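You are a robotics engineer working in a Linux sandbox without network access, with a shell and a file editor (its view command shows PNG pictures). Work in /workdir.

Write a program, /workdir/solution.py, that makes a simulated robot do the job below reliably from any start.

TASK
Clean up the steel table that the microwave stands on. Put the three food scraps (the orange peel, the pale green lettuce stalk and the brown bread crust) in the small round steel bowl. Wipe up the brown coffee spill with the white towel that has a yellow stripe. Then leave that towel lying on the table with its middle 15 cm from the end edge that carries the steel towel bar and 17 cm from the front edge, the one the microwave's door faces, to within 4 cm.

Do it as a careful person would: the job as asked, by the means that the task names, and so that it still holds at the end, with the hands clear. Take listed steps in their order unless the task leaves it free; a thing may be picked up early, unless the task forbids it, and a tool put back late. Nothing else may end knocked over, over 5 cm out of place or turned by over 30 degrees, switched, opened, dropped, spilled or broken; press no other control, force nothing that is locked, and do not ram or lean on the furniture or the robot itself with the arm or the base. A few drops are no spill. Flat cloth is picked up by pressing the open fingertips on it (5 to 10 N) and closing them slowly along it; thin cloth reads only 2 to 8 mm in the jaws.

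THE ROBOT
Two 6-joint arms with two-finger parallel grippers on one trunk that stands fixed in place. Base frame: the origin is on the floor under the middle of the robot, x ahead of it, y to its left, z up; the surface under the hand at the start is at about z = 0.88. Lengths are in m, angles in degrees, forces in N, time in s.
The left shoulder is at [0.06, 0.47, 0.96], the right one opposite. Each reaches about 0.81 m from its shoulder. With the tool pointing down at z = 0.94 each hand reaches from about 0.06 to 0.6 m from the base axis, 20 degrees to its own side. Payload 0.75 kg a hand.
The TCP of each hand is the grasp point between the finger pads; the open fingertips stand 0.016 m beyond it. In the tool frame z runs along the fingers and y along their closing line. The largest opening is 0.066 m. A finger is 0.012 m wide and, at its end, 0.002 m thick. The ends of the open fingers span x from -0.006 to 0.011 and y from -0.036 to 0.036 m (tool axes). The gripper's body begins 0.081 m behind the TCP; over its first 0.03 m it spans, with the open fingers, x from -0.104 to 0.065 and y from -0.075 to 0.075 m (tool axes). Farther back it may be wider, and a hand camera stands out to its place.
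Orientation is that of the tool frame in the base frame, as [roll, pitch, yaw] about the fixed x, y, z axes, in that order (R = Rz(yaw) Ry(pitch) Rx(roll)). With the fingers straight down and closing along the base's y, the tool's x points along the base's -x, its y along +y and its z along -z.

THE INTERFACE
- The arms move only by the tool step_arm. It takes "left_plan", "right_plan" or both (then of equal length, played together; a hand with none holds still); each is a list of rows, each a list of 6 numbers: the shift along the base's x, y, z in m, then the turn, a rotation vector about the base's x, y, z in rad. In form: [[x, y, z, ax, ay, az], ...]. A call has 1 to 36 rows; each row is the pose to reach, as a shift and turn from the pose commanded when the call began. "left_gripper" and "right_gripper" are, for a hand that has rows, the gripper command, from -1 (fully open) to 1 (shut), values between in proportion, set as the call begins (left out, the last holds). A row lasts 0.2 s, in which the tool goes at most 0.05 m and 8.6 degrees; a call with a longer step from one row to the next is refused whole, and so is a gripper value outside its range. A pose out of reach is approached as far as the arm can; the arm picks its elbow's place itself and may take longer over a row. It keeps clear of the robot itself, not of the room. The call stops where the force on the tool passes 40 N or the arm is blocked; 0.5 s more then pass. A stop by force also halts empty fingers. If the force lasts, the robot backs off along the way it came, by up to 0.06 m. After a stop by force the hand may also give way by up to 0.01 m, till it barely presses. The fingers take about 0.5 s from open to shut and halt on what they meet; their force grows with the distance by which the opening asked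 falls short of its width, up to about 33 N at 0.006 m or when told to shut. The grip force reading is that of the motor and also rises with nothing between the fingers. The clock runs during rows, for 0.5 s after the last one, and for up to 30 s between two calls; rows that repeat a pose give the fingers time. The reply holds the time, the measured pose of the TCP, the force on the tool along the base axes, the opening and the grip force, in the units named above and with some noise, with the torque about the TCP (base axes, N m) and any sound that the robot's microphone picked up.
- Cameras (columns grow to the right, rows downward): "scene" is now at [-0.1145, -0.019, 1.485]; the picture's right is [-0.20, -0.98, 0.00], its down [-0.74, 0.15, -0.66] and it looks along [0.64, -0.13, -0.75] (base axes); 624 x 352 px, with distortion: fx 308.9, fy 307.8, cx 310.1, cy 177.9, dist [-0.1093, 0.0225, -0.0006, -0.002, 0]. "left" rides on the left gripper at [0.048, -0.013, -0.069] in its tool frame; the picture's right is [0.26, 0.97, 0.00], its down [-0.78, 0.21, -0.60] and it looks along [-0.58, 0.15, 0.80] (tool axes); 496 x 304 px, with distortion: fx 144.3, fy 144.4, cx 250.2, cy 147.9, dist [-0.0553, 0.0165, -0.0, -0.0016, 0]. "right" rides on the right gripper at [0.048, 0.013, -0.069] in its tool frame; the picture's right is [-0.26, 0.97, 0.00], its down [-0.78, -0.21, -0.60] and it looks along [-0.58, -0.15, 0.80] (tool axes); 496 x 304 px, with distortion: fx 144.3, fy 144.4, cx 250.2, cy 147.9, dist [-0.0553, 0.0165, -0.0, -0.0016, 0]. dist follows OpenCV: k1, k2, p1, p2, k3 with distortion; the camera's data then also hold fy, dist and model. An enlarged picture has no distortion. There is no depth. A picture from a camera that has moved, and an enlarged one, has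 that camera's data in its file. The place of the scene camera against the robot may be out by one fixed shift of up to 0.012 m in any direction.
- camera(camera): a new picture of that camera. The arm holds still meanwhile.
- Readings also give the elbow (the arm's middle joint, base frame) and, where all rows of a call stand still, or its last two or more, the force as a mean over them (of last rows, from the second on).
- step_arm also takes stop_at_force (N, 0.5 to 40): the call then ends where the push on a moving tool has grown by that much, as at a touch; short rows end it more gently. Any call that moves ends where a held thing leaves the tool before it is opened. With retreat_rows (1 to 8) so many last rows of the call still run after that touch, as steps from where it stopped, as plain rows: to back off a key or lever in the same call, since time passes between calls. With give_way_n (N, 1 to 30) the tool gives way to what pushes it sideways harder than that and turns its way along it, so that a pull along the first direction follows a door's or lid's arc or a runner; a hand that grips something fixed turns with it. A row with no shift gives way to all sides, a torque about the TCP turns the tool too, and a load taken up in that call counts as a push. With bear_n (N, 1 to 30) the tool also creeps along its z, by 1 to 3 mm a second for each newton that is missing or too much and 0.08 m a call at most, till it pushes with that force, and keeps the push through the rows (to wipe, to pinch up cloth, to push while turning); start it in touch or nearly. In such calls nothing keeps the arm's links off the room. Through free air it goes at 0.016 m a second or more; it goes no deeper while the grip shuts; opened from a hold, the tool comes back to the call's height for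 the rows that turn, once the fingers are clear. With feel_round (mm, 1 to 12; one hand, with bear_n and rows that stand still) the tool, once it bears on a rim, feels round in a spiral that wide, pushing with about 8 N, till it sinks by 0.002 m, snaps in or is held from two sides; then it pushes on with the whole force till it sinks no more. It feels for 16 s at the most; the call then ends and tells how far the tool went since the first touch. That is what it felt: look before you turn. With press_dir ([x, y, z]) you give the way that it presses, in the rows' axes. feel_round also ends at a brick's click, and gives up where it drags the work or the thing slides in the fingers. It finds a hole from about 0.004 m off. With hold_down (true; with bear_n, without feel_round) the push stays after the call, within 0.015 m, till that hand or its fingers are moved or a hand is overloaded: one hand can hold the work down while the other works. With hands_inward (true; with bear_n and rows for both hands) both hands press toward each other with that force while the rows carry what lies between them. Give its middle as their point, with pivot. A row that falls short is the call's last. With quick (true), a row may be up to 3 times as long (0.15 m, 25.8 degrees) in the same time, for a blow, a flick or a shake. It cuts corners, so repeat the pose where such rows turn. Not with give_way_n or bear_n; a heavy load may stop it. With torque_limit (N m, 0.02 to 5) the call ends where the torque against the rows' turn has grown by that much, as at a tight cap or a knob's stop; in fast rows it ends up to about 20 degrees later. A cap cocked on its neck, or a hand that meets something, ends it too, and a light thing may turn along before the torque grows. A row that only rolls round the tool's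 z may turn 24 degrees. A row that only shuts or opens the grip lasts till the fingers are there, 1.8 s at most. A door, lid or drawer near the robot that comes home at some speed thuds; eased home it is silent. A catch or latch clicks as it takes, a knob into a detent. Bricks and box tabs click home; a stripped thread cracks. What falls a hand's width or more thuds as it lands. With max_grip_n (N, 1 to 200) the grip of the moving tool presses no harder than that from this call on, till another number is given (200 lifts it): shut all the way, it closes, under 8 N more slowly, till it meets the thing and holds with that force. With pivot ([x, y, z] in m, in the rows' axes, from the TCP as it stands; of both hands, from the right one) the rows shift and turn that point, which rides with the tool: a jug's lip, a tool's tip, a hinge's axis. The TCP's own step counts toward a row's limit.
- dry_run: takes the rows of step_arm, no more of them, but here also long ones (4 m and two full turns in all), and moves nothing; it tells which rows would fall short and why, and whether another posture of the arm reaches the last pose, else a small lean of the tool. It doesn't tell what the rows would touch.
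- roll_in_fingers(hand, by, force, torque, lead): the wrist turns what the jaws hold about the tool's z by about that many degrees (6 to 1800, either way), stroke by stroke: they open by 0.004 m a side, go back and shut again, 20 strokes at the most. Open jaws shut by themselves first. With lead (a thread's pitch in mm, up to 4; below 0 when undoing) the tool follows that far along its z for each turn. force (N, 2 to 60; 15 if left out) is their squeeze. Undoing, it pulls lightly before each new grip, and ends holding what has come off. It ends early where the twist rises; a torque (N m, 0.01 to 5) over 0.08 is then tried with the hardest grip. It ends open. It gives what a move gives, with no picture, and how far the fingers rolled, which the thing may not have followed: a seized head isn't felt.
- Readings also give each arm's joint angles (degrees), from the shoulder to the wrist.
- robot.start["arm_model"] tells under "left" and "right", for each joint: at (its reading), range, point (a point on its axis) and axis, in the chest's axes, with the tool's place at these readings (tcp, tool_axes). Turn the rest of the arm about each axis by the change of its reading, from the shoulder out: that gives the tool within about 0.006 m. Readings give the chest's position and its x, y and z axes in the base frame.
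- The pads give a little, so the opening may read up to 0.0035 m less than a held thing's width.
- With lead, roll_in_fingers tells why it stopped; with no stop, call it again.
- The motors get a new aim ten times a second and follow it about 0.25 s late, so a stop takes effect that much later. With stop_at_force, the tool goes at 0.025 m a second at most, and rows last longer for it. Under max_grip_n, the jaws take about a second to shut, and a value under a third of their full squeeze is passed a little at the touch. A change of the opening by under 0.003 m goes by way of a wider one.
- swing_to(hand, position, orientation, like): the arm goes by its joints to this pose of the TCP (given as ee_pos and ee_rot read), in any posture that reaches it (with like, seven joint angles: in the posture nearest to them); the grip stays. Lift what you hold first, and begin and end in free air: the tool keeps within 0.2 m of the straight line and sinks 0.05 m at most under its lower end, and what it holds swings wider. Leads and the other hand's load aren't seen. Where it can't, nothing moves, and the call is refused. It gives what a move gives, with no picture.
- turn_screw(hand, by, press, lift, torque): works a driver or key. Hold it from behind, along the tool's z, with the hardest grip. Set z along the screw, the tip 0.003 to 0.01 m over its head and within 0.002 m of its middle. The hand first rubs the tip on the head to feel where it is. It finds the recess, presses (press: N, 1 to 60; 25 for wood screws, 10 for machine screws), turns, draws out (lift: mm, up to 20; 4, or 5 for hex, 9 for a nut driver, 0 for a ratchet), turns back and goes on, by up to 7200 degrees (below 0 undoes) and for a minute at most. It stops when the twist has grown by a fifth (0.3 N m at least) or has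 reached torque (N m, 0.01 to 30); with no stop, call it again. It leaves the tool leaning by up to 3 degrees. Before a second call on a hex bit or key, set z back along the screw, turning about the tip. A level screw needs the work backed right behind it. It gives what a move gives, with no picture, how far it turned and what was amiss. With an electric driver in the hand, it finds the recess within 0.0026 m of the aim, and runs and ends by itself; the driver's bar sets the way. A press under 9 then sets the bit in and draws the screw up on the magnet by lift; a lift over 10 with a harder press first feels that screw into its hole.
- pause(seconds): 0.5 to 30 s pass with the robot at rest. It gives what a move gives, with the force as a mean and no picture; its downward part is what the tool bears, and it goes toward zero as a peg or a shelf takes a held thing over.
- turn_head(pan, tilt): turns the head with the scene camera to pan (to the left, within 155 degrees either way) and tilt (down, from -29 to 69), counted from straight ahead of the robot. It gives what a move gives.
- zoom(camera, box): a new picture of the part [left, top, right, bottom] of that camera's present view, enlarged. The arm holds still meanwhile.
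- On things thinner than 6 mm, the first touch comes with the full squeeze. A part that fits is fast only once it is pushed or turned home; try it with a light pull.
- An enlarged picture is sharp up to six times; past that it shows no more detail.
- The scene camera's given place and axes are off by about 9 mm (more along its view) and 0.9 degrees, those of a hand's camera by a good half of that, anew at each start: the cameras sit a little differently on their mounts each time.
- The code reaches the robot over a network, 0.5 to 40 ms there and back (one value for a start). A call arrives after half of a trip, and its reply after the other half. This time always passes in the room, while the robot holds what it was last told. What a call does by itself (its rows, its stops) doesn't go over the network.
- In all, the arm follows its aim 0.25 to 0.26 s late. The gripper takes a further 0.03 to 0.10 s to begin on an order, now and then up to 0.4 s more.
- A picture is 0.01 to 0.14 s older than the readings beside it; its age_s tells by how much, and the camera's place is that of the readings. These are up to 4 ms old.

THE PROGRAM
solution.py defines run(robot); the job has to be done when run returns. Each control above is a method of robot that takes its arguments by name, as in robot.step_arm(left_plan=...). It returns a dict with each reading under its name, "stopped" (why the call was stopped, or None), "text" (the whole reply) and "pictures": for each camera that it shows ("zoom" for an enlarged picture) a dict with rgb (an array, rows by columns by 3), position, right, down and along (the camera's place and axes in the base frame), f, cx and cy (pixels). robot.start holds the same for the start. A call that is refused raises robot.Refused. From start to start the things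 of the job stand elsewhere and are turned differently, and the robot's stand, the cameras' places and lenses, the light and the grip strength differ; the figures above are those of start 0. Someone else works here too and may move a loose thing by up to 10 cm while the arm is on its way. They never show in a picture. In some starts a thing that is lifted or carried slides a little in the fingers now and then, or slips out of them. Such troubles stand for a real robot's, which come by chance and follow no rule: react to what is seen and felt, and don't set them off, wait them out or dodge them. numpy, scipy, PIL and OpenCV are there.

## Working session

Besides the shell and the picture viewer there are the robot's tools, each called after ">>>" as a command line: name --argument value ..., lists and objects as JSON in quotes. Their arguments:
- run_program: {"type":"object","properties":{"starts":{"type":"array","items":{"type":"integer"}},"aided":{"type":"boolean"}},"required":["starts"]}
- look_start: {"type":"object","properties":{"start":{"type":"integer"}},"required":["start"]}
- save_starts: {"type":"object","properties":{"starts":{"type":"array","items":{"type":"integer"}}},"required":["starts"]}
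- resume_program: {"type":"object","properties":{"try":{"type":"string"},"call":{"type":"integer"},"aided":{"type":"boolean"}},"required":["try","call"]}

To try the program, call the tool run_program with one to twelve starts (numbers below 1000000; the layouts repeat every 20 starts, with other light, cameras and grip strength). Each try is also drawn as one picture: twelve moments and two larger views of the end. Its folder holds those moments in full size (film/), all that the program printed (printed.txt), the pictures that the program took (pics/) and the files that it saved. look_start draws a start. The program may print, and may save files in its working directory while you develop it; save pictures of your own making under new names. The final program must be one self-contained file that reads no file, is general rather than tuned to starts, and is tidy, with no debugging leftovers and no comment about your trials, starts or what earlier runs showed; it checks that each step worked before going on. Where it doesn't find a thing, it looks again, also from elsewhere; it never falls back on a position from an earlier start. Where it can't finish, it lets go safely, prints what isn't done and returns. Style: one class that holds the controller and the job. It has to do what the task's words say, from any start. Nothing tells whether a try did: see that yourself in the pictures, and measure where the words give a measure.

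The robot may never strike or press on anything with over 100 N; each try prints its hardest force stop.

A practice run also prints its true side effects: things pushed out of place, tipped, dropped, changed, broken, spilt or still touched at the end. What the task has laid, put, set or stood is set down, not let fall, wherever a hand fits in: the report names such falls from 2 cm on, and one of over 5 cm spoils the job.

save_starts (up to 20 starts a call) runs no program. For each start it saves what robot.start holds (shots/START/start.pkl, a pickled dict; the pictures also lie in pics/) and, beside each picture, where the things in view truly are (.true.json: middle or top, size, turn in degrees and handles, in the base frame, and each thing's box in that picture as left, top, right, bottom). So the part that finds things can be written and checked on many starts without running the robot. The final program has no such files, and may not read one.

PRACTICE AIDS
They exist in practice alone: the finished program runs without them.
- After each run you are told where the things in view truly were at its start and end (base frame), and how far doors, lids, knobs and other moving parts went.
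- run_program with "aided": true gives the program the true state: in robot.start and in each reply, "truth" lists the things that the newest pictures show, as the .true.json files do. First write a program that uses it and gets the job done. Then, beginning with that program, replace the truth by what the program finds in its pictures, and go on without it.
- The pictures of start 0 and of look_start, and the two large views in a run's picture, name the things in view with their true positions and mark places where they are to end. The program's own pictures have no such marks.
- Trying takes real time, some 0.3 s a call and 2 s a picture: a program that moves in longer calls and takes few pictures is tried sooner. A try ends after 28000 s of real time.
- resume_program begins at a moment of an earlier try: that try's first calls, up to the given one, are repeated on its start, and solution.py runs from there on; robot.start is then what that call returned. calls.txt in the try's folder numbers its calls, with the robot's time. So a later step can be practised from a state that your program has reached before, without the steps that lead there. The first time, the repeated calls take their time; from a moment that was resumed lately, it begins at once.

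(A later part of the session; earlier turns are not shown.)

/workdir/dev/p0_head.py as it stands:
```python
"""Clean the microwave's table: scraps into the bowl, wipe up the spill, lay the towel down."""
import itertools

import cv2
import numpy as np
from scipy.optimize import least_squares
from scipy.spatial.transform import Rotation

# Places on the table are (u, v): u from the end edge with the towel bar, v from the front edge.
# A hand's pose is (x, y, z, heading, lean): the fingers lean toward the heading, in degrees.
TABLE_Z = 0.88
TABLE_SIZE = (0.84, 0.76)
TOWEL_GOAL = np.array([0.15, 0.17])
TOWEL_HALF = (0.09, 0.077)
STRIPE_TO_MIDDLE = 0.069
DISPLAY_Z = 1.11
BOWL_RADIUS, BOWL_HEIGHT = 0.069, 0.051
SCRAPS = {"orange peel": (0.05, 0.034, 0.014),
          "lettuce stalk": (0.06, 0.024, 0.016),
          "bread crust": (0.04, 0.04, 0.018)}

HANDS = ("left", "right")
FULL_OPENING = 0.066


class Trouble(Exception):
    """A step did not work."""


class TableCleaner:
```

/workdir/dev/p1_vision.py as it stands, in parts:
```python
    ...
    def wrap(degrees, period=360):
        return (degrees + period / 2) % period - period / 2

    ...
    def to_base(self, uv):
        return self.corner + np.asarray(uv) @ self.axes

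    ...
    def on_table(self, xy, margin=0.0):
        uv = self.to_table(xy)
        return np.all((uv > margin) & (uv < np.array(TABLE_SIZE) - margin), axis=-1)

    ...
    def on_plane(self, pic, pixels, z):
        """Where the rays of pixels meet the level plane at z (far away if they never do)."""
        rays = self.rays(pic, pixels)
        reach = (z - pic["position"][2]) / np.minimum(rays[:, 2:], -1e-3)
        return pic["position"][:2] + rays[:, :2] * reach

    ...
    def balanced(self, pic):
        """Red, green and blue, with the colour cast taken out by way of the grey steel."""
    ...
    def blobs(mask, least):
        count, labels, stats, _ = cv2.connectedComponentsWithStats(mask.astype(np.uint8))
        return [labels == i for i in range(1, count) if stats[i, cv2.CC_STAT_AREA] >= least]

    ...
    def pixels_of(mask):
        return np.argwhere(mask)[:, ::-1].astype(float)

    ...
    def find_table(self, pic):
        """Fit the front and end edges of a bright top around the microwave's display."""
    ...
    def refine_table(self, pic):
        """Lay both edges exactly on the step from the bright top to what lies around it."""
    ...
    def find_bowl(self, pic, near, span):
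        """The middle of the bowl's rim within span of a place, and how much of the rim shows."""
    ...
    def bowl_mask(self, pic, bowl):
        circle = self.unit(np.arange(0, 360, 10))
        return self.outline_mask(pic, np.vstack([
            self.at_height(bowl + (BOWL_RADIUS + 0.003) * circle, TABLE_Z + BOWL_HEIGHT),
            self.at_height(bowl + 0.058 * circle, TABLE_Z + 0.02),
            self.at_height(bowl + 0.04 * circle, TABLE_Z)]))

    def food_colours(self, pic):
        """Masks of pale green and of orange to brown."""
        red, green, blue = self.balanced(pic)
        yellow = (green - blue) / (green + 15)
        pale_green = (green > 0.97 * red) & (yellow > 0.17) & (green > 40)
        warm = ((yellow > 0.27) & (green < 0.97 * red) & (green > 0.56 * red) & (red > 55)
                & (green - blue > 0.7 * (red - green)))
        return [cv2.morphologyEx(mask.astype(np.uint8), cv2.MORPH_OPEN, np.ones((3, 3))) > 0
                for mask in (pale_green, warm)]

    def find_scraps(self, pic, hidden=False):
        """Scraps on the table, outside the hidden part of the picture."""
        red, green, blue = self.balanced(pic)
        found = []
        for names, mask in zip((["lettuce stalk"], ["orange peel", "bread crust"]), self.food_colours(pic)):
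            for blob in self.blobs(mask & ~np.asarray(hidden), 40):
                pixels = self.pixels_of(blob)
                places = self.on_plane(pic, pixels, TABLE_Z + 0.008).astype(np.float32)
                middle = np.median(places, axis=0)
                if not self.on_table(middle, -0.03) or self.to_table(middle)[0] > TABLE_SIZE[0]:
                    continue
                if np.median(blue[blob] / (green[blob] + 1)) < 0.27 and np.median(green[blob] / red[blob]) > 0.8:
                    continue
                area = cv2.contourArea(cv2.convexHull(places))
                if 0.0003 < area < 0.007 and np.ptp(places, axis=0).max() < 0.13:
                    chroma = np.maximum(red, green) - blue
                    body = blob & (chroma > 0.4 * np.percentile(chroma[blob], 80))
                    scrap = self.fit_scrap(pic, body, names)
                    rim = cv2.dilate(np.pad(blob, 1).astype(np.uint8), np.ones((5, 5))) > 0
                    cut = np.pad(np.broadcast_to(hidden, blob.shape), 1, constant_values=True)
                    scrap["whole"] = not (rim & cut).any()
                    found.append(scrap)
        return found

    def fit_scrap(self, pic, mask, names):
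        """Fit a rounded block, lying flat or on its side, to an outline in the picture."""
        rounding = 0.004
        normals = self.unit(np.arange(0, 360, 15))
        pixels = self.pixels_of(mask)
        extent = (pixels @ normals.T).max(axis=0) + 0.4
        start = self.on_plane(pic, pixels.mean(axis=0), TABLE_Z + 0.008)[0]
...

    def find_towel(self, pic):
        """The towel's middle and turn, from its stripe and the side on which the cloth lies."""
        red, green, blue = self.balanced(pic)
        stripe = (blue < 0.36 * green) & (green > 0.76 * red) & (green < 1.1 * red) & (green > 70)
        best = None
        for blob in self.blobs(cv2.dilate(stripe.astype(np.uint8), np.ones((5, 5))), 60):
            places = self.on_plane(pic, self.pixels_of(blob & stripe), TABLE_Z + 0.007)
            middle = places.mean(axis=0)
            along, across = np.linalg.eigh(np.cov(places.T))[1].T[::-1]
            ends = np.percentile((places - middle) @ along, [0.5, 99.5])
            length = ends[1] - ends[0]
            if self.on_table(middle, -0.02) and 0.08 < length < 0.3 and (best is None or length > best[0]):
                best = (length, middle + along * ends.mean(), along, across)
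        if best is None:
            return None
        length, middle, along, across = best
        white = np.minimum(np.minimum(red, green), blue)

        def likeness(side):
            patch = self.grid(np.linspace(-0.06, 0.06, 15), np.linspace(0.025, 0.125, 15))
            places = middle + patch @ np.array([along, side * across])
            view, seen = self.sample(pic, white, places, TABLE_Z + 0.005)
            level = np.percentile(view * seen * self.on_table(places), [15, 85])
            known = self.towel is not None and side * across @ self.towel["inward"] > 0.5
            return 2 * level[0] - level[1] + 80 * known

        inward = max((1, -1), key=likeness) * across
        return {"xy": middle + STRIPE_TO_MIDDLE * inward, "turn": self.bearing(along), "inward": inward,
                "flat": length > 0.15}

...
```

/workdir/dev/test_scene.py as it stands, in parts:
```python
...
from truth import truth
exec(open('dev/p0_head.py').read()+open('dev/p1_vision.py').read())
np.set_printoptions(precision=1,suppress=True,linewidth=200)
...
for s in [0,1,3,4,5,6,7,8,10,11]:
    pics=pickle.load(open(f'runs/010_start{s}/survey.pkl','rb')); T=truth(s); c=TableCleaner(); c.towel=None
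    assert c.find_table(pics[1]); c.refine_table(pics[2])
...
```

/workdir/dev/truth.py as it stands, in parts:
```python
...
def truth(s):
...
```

View /workdir/view/a.png

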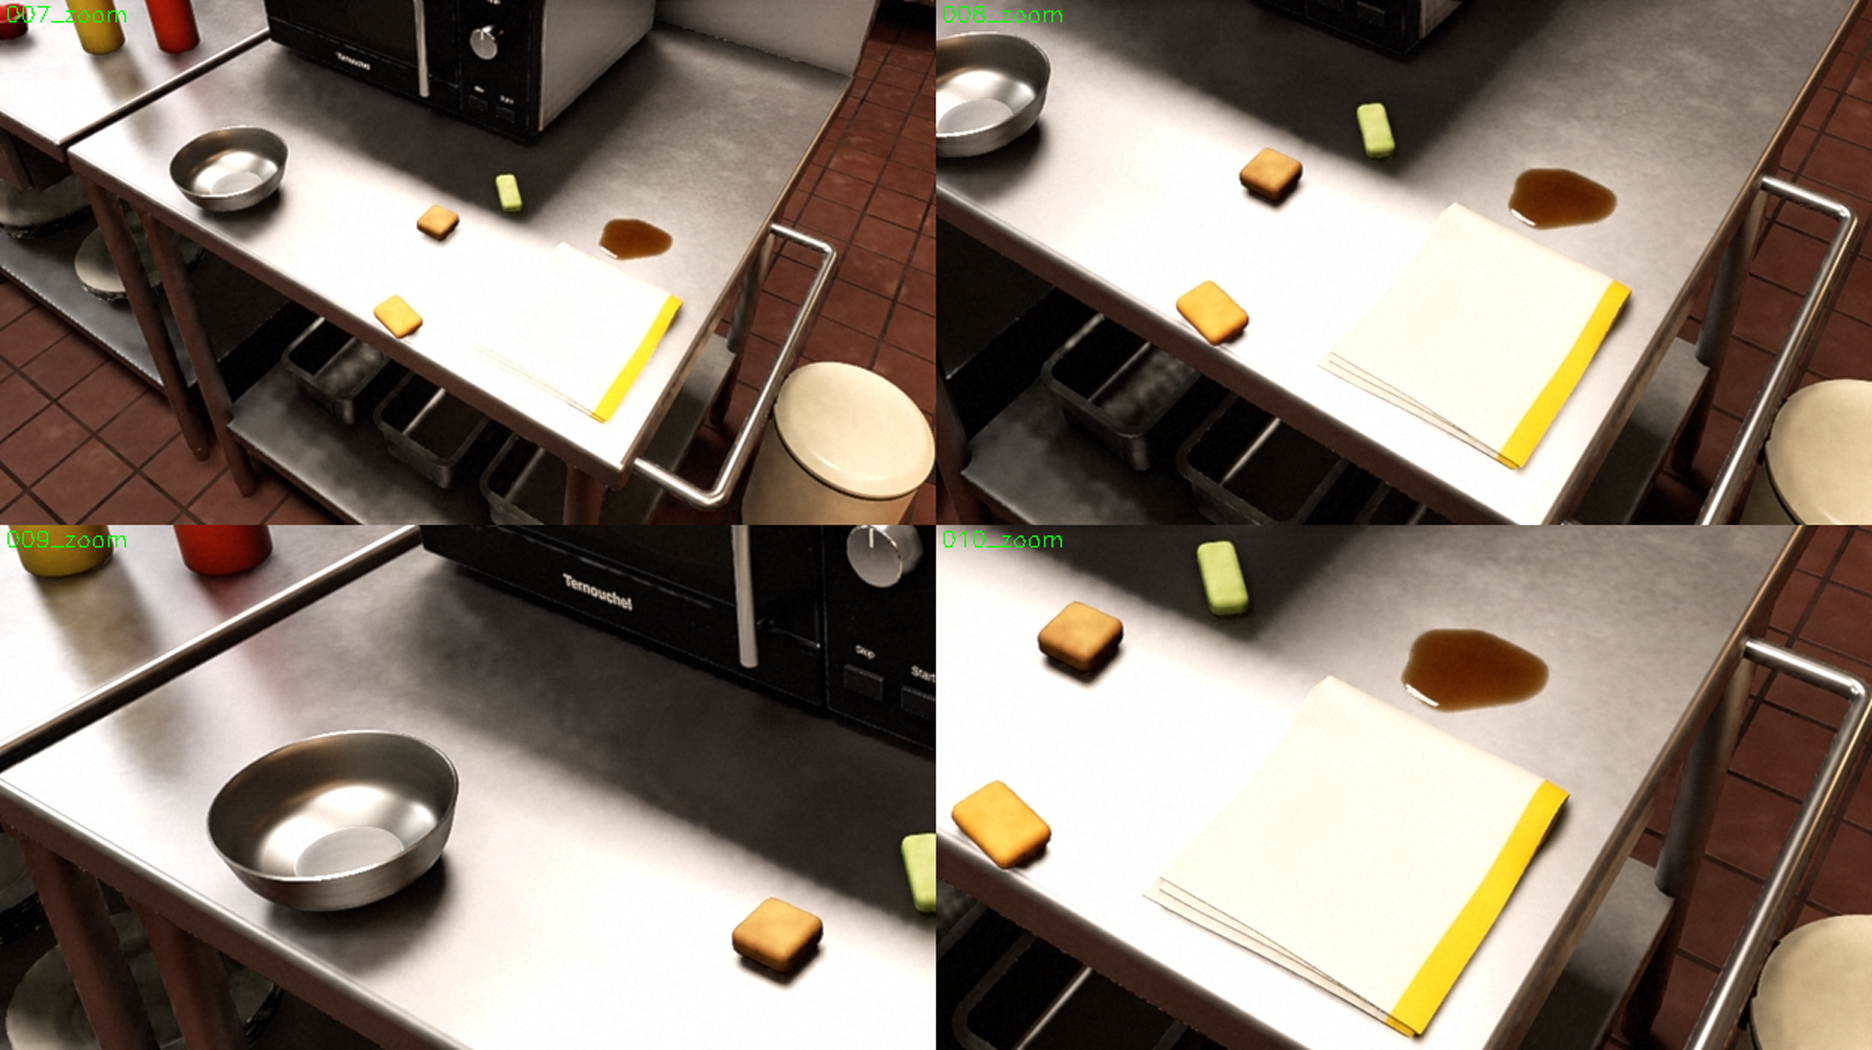

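```bash
cd /workdir; cat > dev/util.py <<'E'
import json,numpy as np,cv2,pickle,glob,os
from PIL import Image
def load(path):
    d=json.load(open(path.replace('.png','.json')))
    pic={k:(np.array(v) if isinstance(v,list) else v) for k,v in d.items()}
    pic['rgb']=np.array(Image.open(path).convert('RGB'))
    return pic
def cleaner(parts=None):
    src=''.join(open(p).read() for p in sorted(glob.glob('/workdir/dev/p[0-9]_*.py')))
    ns={}; exec(compile(src,'joined','exec'),ns); return ns
def tile(ims,cols,out):
    h=max(i.shape[0] for i in ims); w=max(i.shape[1] for i in ims)
    rows=(len(ims)+cols-1)//cols
    big=np.zeros((rows*h,cols*w,3),np.uint8)
    for k,i in enumerate(ims): big[k//cols*h:k//cols*h+i.shape[0],k%cols*w:k%cols*w+i.shape[1]]=i
    Image.fromarray(big).save(out)
E
cat runs/004_start2/pics/016_right.json; echo; cat > dev/test_hand.py <<'E'
import sys; sys.path.insert(0,'dev')
from util import *; from truth import truth
ns=cleaner(); c=ns['TableCleaner'].__new__(ns['TableCleaner']); T=truth(2); c.corner=T['corner']; c.axes=np.array([T['u'],T['v']]); c.towel=None; c.spill=None
np.set_printoptions(precision=1,suppress=True,linewidth=200)
ims=[]
for n in (16,19,22,28,32,34,41,44,47):
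    pic=load(f'runs/004_start2/pics/{n:03d}_right.png')
    print(n,pic['position'].round(3)*1e3,[(x['name'][:3],x['size'][1],(x['xy']-T[x['name']]['centre'][:2])*1e3,round(float(x['rise'])*1e3,1),int(c.wrap(x['turn']-T[x['name']]['yaw'],90)),round(float(x['misfit'])*1e3,1),x['whole']) for x in c.find_scraps(pic)])
    im=pic['rgb'].copy()
    for m,col in zip(c.food_colours(pic),((0,0,255),(255,0,255))):
        cs,_=cv2.findContours(m.astype(np.uint8),cv2.RETR_LIST,cv2.CHAIN_APPROX_NONE); cv2.drawContours(im,cs,-1,col,1)
    ims.append(cv2.resize(im,None,fx=1.25,fy=1.25))
tile(ims,3,'view/a.png')
E
python3 dev/test_hand.py
```

```text
{"position": [0.4085, -0.2114, 1.0485], "right": [0.2216, 0.9752, 0.0022], "down": [0.7842, -0.1795, 0.594], "along": [0.5796, -0.1299, -0.8045], "f": 144.3, "cx": 250.2, "cy": 147.9, "fy": 144.4, "dist": [-0.0553, 0.0165, -0.0, -0.0016, 0], "model": "radial", "age_s": 0.018}
16 [ 408. -211. 1048.] [('let', 0.024, array([10.1, -1.6]), -10.2, -2, 1.5, True), ('ora', 0.034, array([  89.7, -229.5]), 2.1, 34, 8.9, False), ('bre', 0.04, array([ 8.8, -3.4]), -14.1, -2, 1.9, True)]
19 [ 409. -214.  998.] [('let', 0.024, array([12.2,  0.2]), -11.2, -2, 1.5, True), ('bre', 0.04, array([11.3, -3.1]), -15.3, 0, 1.9, True)]
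22 [ 408. -213.  966.] [('let', 0.024, array([14.1,  5. ]), -15.3, -1, 2.6, True), ('ora', 0.034, array([153.4,  -1. ]), -27.8, -33, 3.5, True)]
28 [ 272. -244. 1052.] [('let', 0.024, array([15.6,  0.4]), -16.5, -1, 2.6, True), ('ora', 0.034, array([ 8.6, -0. ]), -16.8, -1, 2.3, True), ('bre', 0.04, array([22. , -2.8]), -21.4, 0, 3.5, True)]
32 [ 272. -244.  997.] [('let', 0.024, array([24. ,  5.7]), -19.4, 0, 2.7, True), ('ora', 0.034, array([10.9,  1.1]), -16.8, -1, 2.1, True), ('bre', 0.04, array([29.2, -1.9]), -21.4, -8, 3.1, True)]
34 [ 274. -243.  967.] [('let', 0.024, array([31.9, 11.1]), -19.9, 0, 2.7, True), ('ora', 0.034, array([13.5,  2.8]), -17.1, 0, 2.1, True), ('ora', 0.034, array([182.6,   5.2]), -23.4, -32, 2.8, True)]
41 [ 395. -155. 1023.] [('let', 0.024, array([9.7, 5.8]), -9.8, 0, 1.3, True)]
44 [ 394. -155.  972.] [('let', 0.024, array([16.3, 10.3]), -13.0, -1, 1.6, True), ('ora', 0.034, array([192.4,  -9.8]), -46.1, 31, 7.2, False)]
47 [ 393. -157.  941.] [('let', 0.024, array([26.3, 17. ]), -15.5, 0, 2.0, True), ('ora', 0.034, array([225. , -23.1]), -57.3, 35, 9.1, False)]
```

View /workdir/view/a.png

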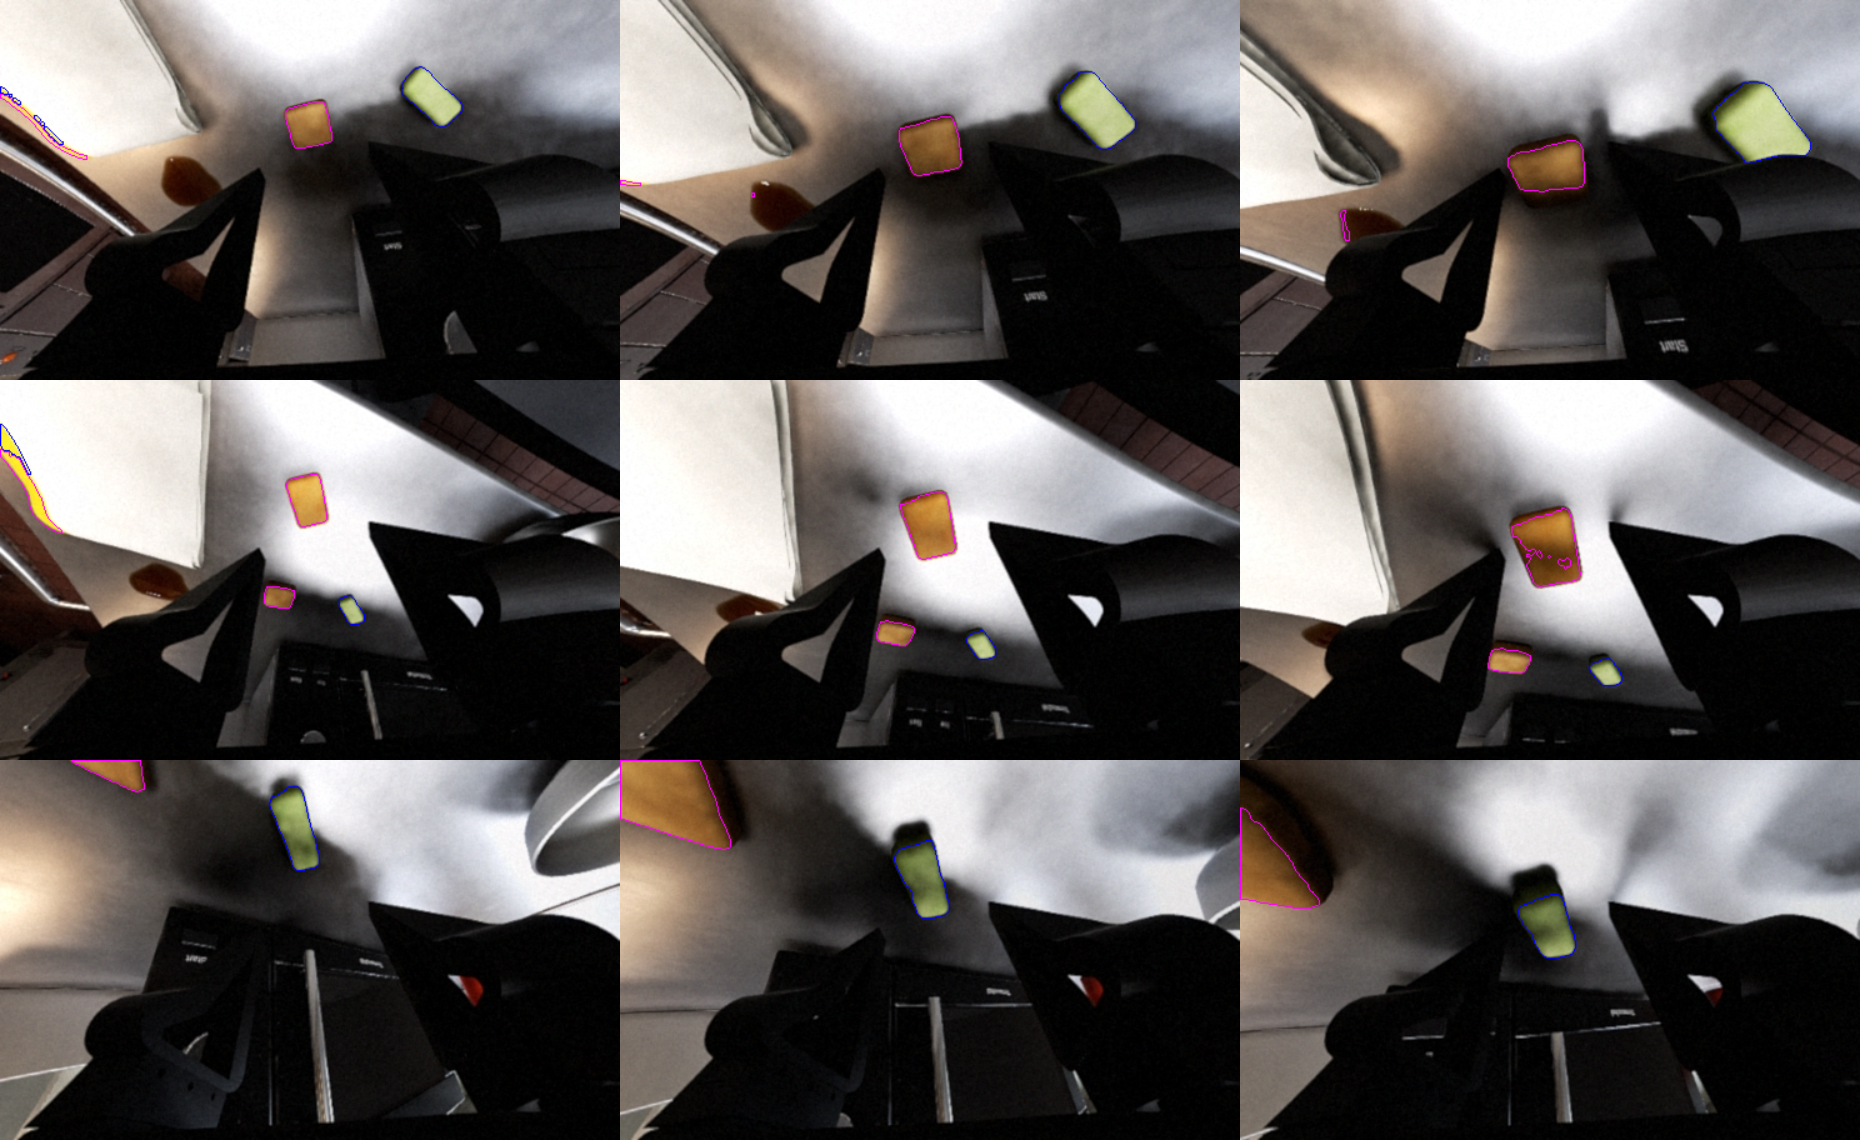

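```bash
cd /workdir; python3 - <<'E'
import re
s=open('dev/p1_vision.py').read()
a=s.index('    def food_colours'); b=s.index('    def find_towel')
new='''    def food_colours(self, pic):
        """Masks of pale green and of orange to brown."""
        red, green, blue = self.balanced(pic)
        yellow = (green - blue) / (green + 15)
        pale_green = (green > 0.97 * red) & (yellow > 0.17) & (green > 40)
        warm = ((yellow > 0.27) & (green < 0.97 * red) & (green > 0.52 * red) & (red > 50)
                & (green - blue > 0.7 * (red - green)))
        return [cv2.morphologyEx(mask.astype(np.uint8), cv2.MORPH_OPEN, np.ones((3, 3))) > 0
                for mask in (pale_green, warm)]

    def find_scraps(self, pic, hidden=False, z=TABLE_Z + SCRAP_TOP):
        """Scraps as rectangles around their lit tops, outside the hidden part of the picture."""
        red, green, blue = self.balanced(pic)
        hidden = np.broadcast_to(hidden, red.shape)
        cut = cv2.dilate(np.pad(hidden, 1, constant_values=True).astype(np.uint8), np.ones((5, 5)))[1:-1, 1:-1] > 0
        found = []
        for leafy, mask in zip((True, False), self.food_colours(pic)):
            for blob in self.blobs(mask & ~hidden, 40):
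                top = blob & (green > 0.62 * np.percentile(green[blob], 75))
                top = cv2.morphologyEx(top.astype(np.uint8), cv2.MORPH_OPEN, np.ones((3, 3))) > 0
                if top.sum() < 30:
                    continue
                places = self.on_plane(pic, self.pixels_of(top), z).astype(np.float32)
                middle, size, turn = cv2.minAreaRect(places)
                hue, pallor = np.median(green[top] / red[top]), np.median(blue[top] / (green[top] + 1))
                filled = self.area_of(pic, top, z) / (size[0] * size[1] + 1e-9)
                stripe = pallor < 0.27 and hue > 0.82
                if (self.on_table(middle, -0.02) and not stripe and filled > 0.6
                        and 0.008 < min(size) < 0.06 and 0.022 < max(size) < 0.085):
                    found.append({"leafy": leafy, "xy": np.array(middle), "turn": turn + 90 * (size[1] > size[0]),
                                  "size": np.sort(size)[::-1], "whole": not (blob & cut).any(),
                                  "hue": hue, "pallor": pallor, "filled": filled})
        return found

    def area_of(self, pic, mask, z):
        """The area that a part of the picture covers on a level plane."""
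        outline = max(cv2.findContours(mask.astype(np.uint8), cv2.RETR_EXTERNAL, cv2.CHAIN_APPROX_NONE)[0], key=len)
        return cv2.contourArea(self.on_plane(pic, outline[:, 0], z).astype(np.float32))

'''
open('dev/p1_vision.py','w').write(s[:a]+new+s[b:])
s=open('dev/p0_head.py').read()
s=s.replace('SCRAPS = {','SCRAP_TOP = 0.013\nSCRAPS = {')
open('dev/p0_head.py','w').write(s)
E
cat >> dev/util.py <<'E'
def rep(c,T,scraps):
    out=[]
    for x in scraps:
        n=min(['orange peel','lettuce stalk','bread crust'],key=lambda n:np.linalg.norm(x['xy']-T[n]['centre'][:2]))
        e=(x['xy']-T[n]['centre'][:2])*1e3
        out.append(f"{n[:3] if np.linalg.norm(e)<45 else 'FALSE'} e({e[0]:.0f},{e[1]:.0f}) a{c.wrap(x['turn']-T[n]['yaw'],90):.0f} s{x['size'][0]*1e3:.0f}x{x['size'][1]*1e3:.0f} h{x.get('hue',0):.2f} p{x.get('pallor',0):.2f} f{x.get('filled',0):.2f}{'' if x['whole'] else ' cut'}")
    return ' | '.join(out)
E
cat > dev/test_hand.py <<'E'
import sys; sys.path.insert(0,'dev')
from util import *; from truth import truth
ns=cleaner(); c=ns['TableCleaner'].__new__(ns['TableCleaner']); T=truth(2); c.corner=T['corner']; c.axes=np.array([T['u'],T['v']]); c.towel=None; c.spill=None
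for n in (16,19,22,28,32,34,41,44,47):
    pic=load(f'runs/004_start2/pics/{n:03d}_right.png')
    print(n,rep(c,T,c.find_scraps(pic)))
for s in [0,1,3,4,5,6,7,8,10,11]:
    pics=pickle.load(open(f'runs/010_start{s}/survey.pkl','rb')); T=truth(s)
    assert c.find_table(pics[1]); c.refine_table(pics[2])
    bowl,sc=c.find_bowl(pics[2],c.to_base([0.42,0.2]),0.45)
    for k in (2,3,4):
        print(s,k,rep(c,T,c.find_scraps(pics[k],c.bowl_mask(pics[k],bowl))))
E
python3 dev/test_hand.py
```

```text
16 let e(6,-8) a-2 s54x20 h1.09 p0.71 f0.92 | bre e(3,-1) a3 s36x34 h0.74 p0.53 f0.86
19 let e(6,-11) a-1 s53x20 h1.09 p0.71 f0.93 | bre e(4,-1) a-1 s35x34 h0.70 p0.48 f0.84
22 let e(5,-14) a-1 s51x19 h1.10 p0.72 f0.78 | bre e(-4,-1) a-9 s33x21 h0.71 p0.49 f0.78
28 let e(-6,-13) a-1 s52x21 h1.10 p0.66 f0.84 | ora e(3,-1) a-1 s43x30 h0.77 p0.46 f0.91 | bre e(-4,-6) a-2 s37x34 h0.71 p0.49 f0.85
32 let e(-12,-17) a-1 s51x20 h1.10 p0.67 f0.84 | ora e(2,-1) a-2 s42x28 h0.70 p0.43 f0.90 | bre e(-9,-5) a-1 s36x33 h0.75 p0.52 f0.86
34 let e(-17,-21) a-0 s49x19 h1.09 p0.68 f0.85 | bre e(-13,-5) a-3 s37x32 h0.77 p0.54 f0.85
41 
44 let e(5,3) a-3 s53x20 h1.12 p0.54 f0.83
47 let e(4,1) a-0 s50x20 h1.12 p0.55 f0.78
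0 2 let e(-16,17) a0 s58x23 h1.10 p0.70 f0.88 | ora e(-14,11) a0 s40x27 h1.00 p0.55 f0.84 | bre e(-15,14) a2 s34x31 h0.88 p0.63 f0.90
0 3 let e(-16,17) a1 s59x22 h1.10 p0.65 f0.89 | bre e(-14,14) a1 s35x35 h0.84 p0.59 f0.91 | ora e(-18,11) a2 s45x32 h0.91 p0.47 f0.93
0 4 let e(-16,22) a-9 s60x18 h1.07 p0.66 f0.79 cut | bre e(-14,14) a1 s36x35 h0.85 p0.58 f0.93
1 2 FALSE e(62,-197) a0 s33x12 h0.98 p0.32 f0.74 | let e(-22,-12) a-0 s59x24 h1.10 p0.74 f0.88 | bre e(-21,-15) a-0 s38x37 h0.80 p0.54 f0.89 | ora e(-22,-12) a-0 s49x33 h0.91 p0.48 f0.89
1 3 let e(-23,-12) a-0 s59x24 h1.13 p0.76 f0.91 | bre e(-22,-15) a-0 s38x38 h0.82 p0.54 f0.91 | ora e(-23,-12) a-1 s48x33 h0.93 p0.48 f0.93
1 4 bre e(-21,-15) a-0 s38x37 h0.74 p0.49 f0.90 | ora e(-22,-12) a-1 s48x33 h0.83 p0.42 f0.93
3 2 let e(-5,4) a-1 s59x25 h1.07 p0.75 f0.86 | bre e(-4,3) a1 s39x37 h0.82 p0.55 f0.86 | ora e(-6,3) a-0 s47x30 h0.89 p0.53 f0.91
3 3 let e(-5,4) a1 s59x24 h1.08 p0.71 f0.87 | bre e(-5,3) a0 s40x37 h0.79 p0.53 f0.87 | ora e(-5,3) a-0 s47x30 h0.84 p0.47 f0.93
3 4 bre e(-3,7) a11 s41x32 h0.77 p0.52 f0.85 cut
4 2 let e(-1,-6) a1 s55x21 h1.05 p0.79 f0.80 | bre e(-0,-2) a1 s38x36 h0.81 p0.55 f0.89 | ora e(-1,2) a-2 s49x32 h0.90 p0.54 f0.92
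4 3 bre e(-1,-2) a0 s39x37 h0.79 p0.53 f0.92 | ora e(-2,2) a-2 s48x32 h0.87 p0.49 f0.94
4 4 let e(-0,-5) a-0 s56x22 h1.05 p0.72 f0.93 | bre e(-1,-2) a-0 s38x36 h0.75 p0.50 f0.91
5 2 let e(-40,1) a-2 s56x23 h1.06 p0.73 f0.87 | bre e(-37,-4) a-2 s38x35 h0.82 p0.58 f0.85 | ora e(-32,-2) a-1 s45x31 h0.93 p0.58 f0.90
5 3 let e(-41,1) a-1 s57x23 h1.06 p0.69 f0.89 | bre e(-38,-4) a-2 s38x35 h0.79 p0.56 f0.90 | ora e(-31,-2) a-2 s46x32 h0.87 p0.53 f0.92
5 4 bre e(-38,-4) a-2 s38x36 h0.81 p0.56 f0.91
6 2 let e(7,5) a-0 s58x23 h1.06 p0.71 f0.90 | bre e(8,4) a-1 s39x37 h0.77 p0.52 f0.88 | ora e(7,6) a-2 s48x33 h0.85 p0.47 f0.88
6 3 let e(6,5) a-0 s58x23 h1.08 p0.67 f0.94 | bre e(7,4) a0 s38x38 h0.73 p0.49 f0.80 cut | ora e(7,6) a-1 s48x32 h0.82 p0.43 f0.94
6 4 let e(6,5) a-1 s58x22 h1.07 p0.60 f0.82 cut | bre e(7,4) a-1 s39x37 h0.69 p0.46 f0.90 | ora e(8,14) a8 s49x21 h0.76 p0.39 f0.82 cut
7 2 let e(-8,5) a-1 s55x21 h1.10 p0.77 f0.81 | bre e(-6,4) a2 s37x36 h0.84 p0.56 f0.92 | ora e(-9,3) a-1 s45x31 h0.94 p0.52 f0.83
7 3 let e(-8,5) a-1 s57x22 h1.09 p0.72 f0.92 | bre e(-5,5) a0 s37x36 h0.79 p0.53 f0.92 | ora e(-9,4) a0 s46x32 h0.86 p0.47 f0.91
7 4 let e(-8,5) a-1 s58x23 h1.06 p0.71 f0.81 cut | ora e(-9,3) a-0 s47x32 h0.87 p0.46 f0.92
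8 2 let e(6,-13) a-2 s60x24 h1.09 p0.75 f0.88 | FALSE e(91,-188) a2 s75x11 h0.95 p0.28 f0.66 | bre e(14,-15) a2 s41x37 h0.81 p0.53 f0.86 | ora e(7,-14) a-1 s49x34 h0.90 p0.49 f0.90
8 3 let e(5,-13) a-2 s60x24 h1.12 p0.77 f0.64 | bre e(13,-16) a-1 s41x38 h0.84 p0.55 f0.91 | ora e(6,-14) a-1 s50x33 h0.92 p0.49 f0.93
8 4 bre e(13,-16) a0 s41x37 h0.76 p0.50 f0.90 | ora e(9,-5) a-32 s55x28 h0.84 p0.43 f0.65 cut
10 2 let e(5,-5) a2 s56x22 h1.08 p0.76 f0.87 | bre e(13,-2) a-0 s40x36 h0.79 p0.54 f0.85 | ora e(4,-6) a-1 s46x31 h0.87 p0.53 f0.88
10 3 let e(6,-6) a-0 s57x23 h1.07 p0.71 f0.93 | bre e(13,-3) a1 s39x36 h0.76 p0.52 f0.90 | ora e(5,-6) a-1 s46x31 h0.82 p0.46 f0.91
10 4 bre e(14,14) a-40 s28x11 h0.77 p0.52 f0.63 cut | ora e(16,-9) a20 s49x20 h0.80 p0.44 f0.65 cut
11 2 let e(-16,-2) a2 s56x24 h1.06 p0.70 f0.82 | bre e(-16,-2) a3 s36x36 h0.78 p0.54 f0.84 | ora e(-12,-6) a1 s46x30 h0.85 p0.54 f0.88
11 3 let e(-17,-2) a2 s56x24 h1.07 p0.66 f0.86 | bre e(-17,-3) a1 s37x35 h0.76 p0.52 f0.91 | ora e(-13,-5) a0 s46x31 h0.83 p0.48 f0.91
11 4 bre e(-17,-4) a0 s38x37 h0.77 p0.51 f0.91
```

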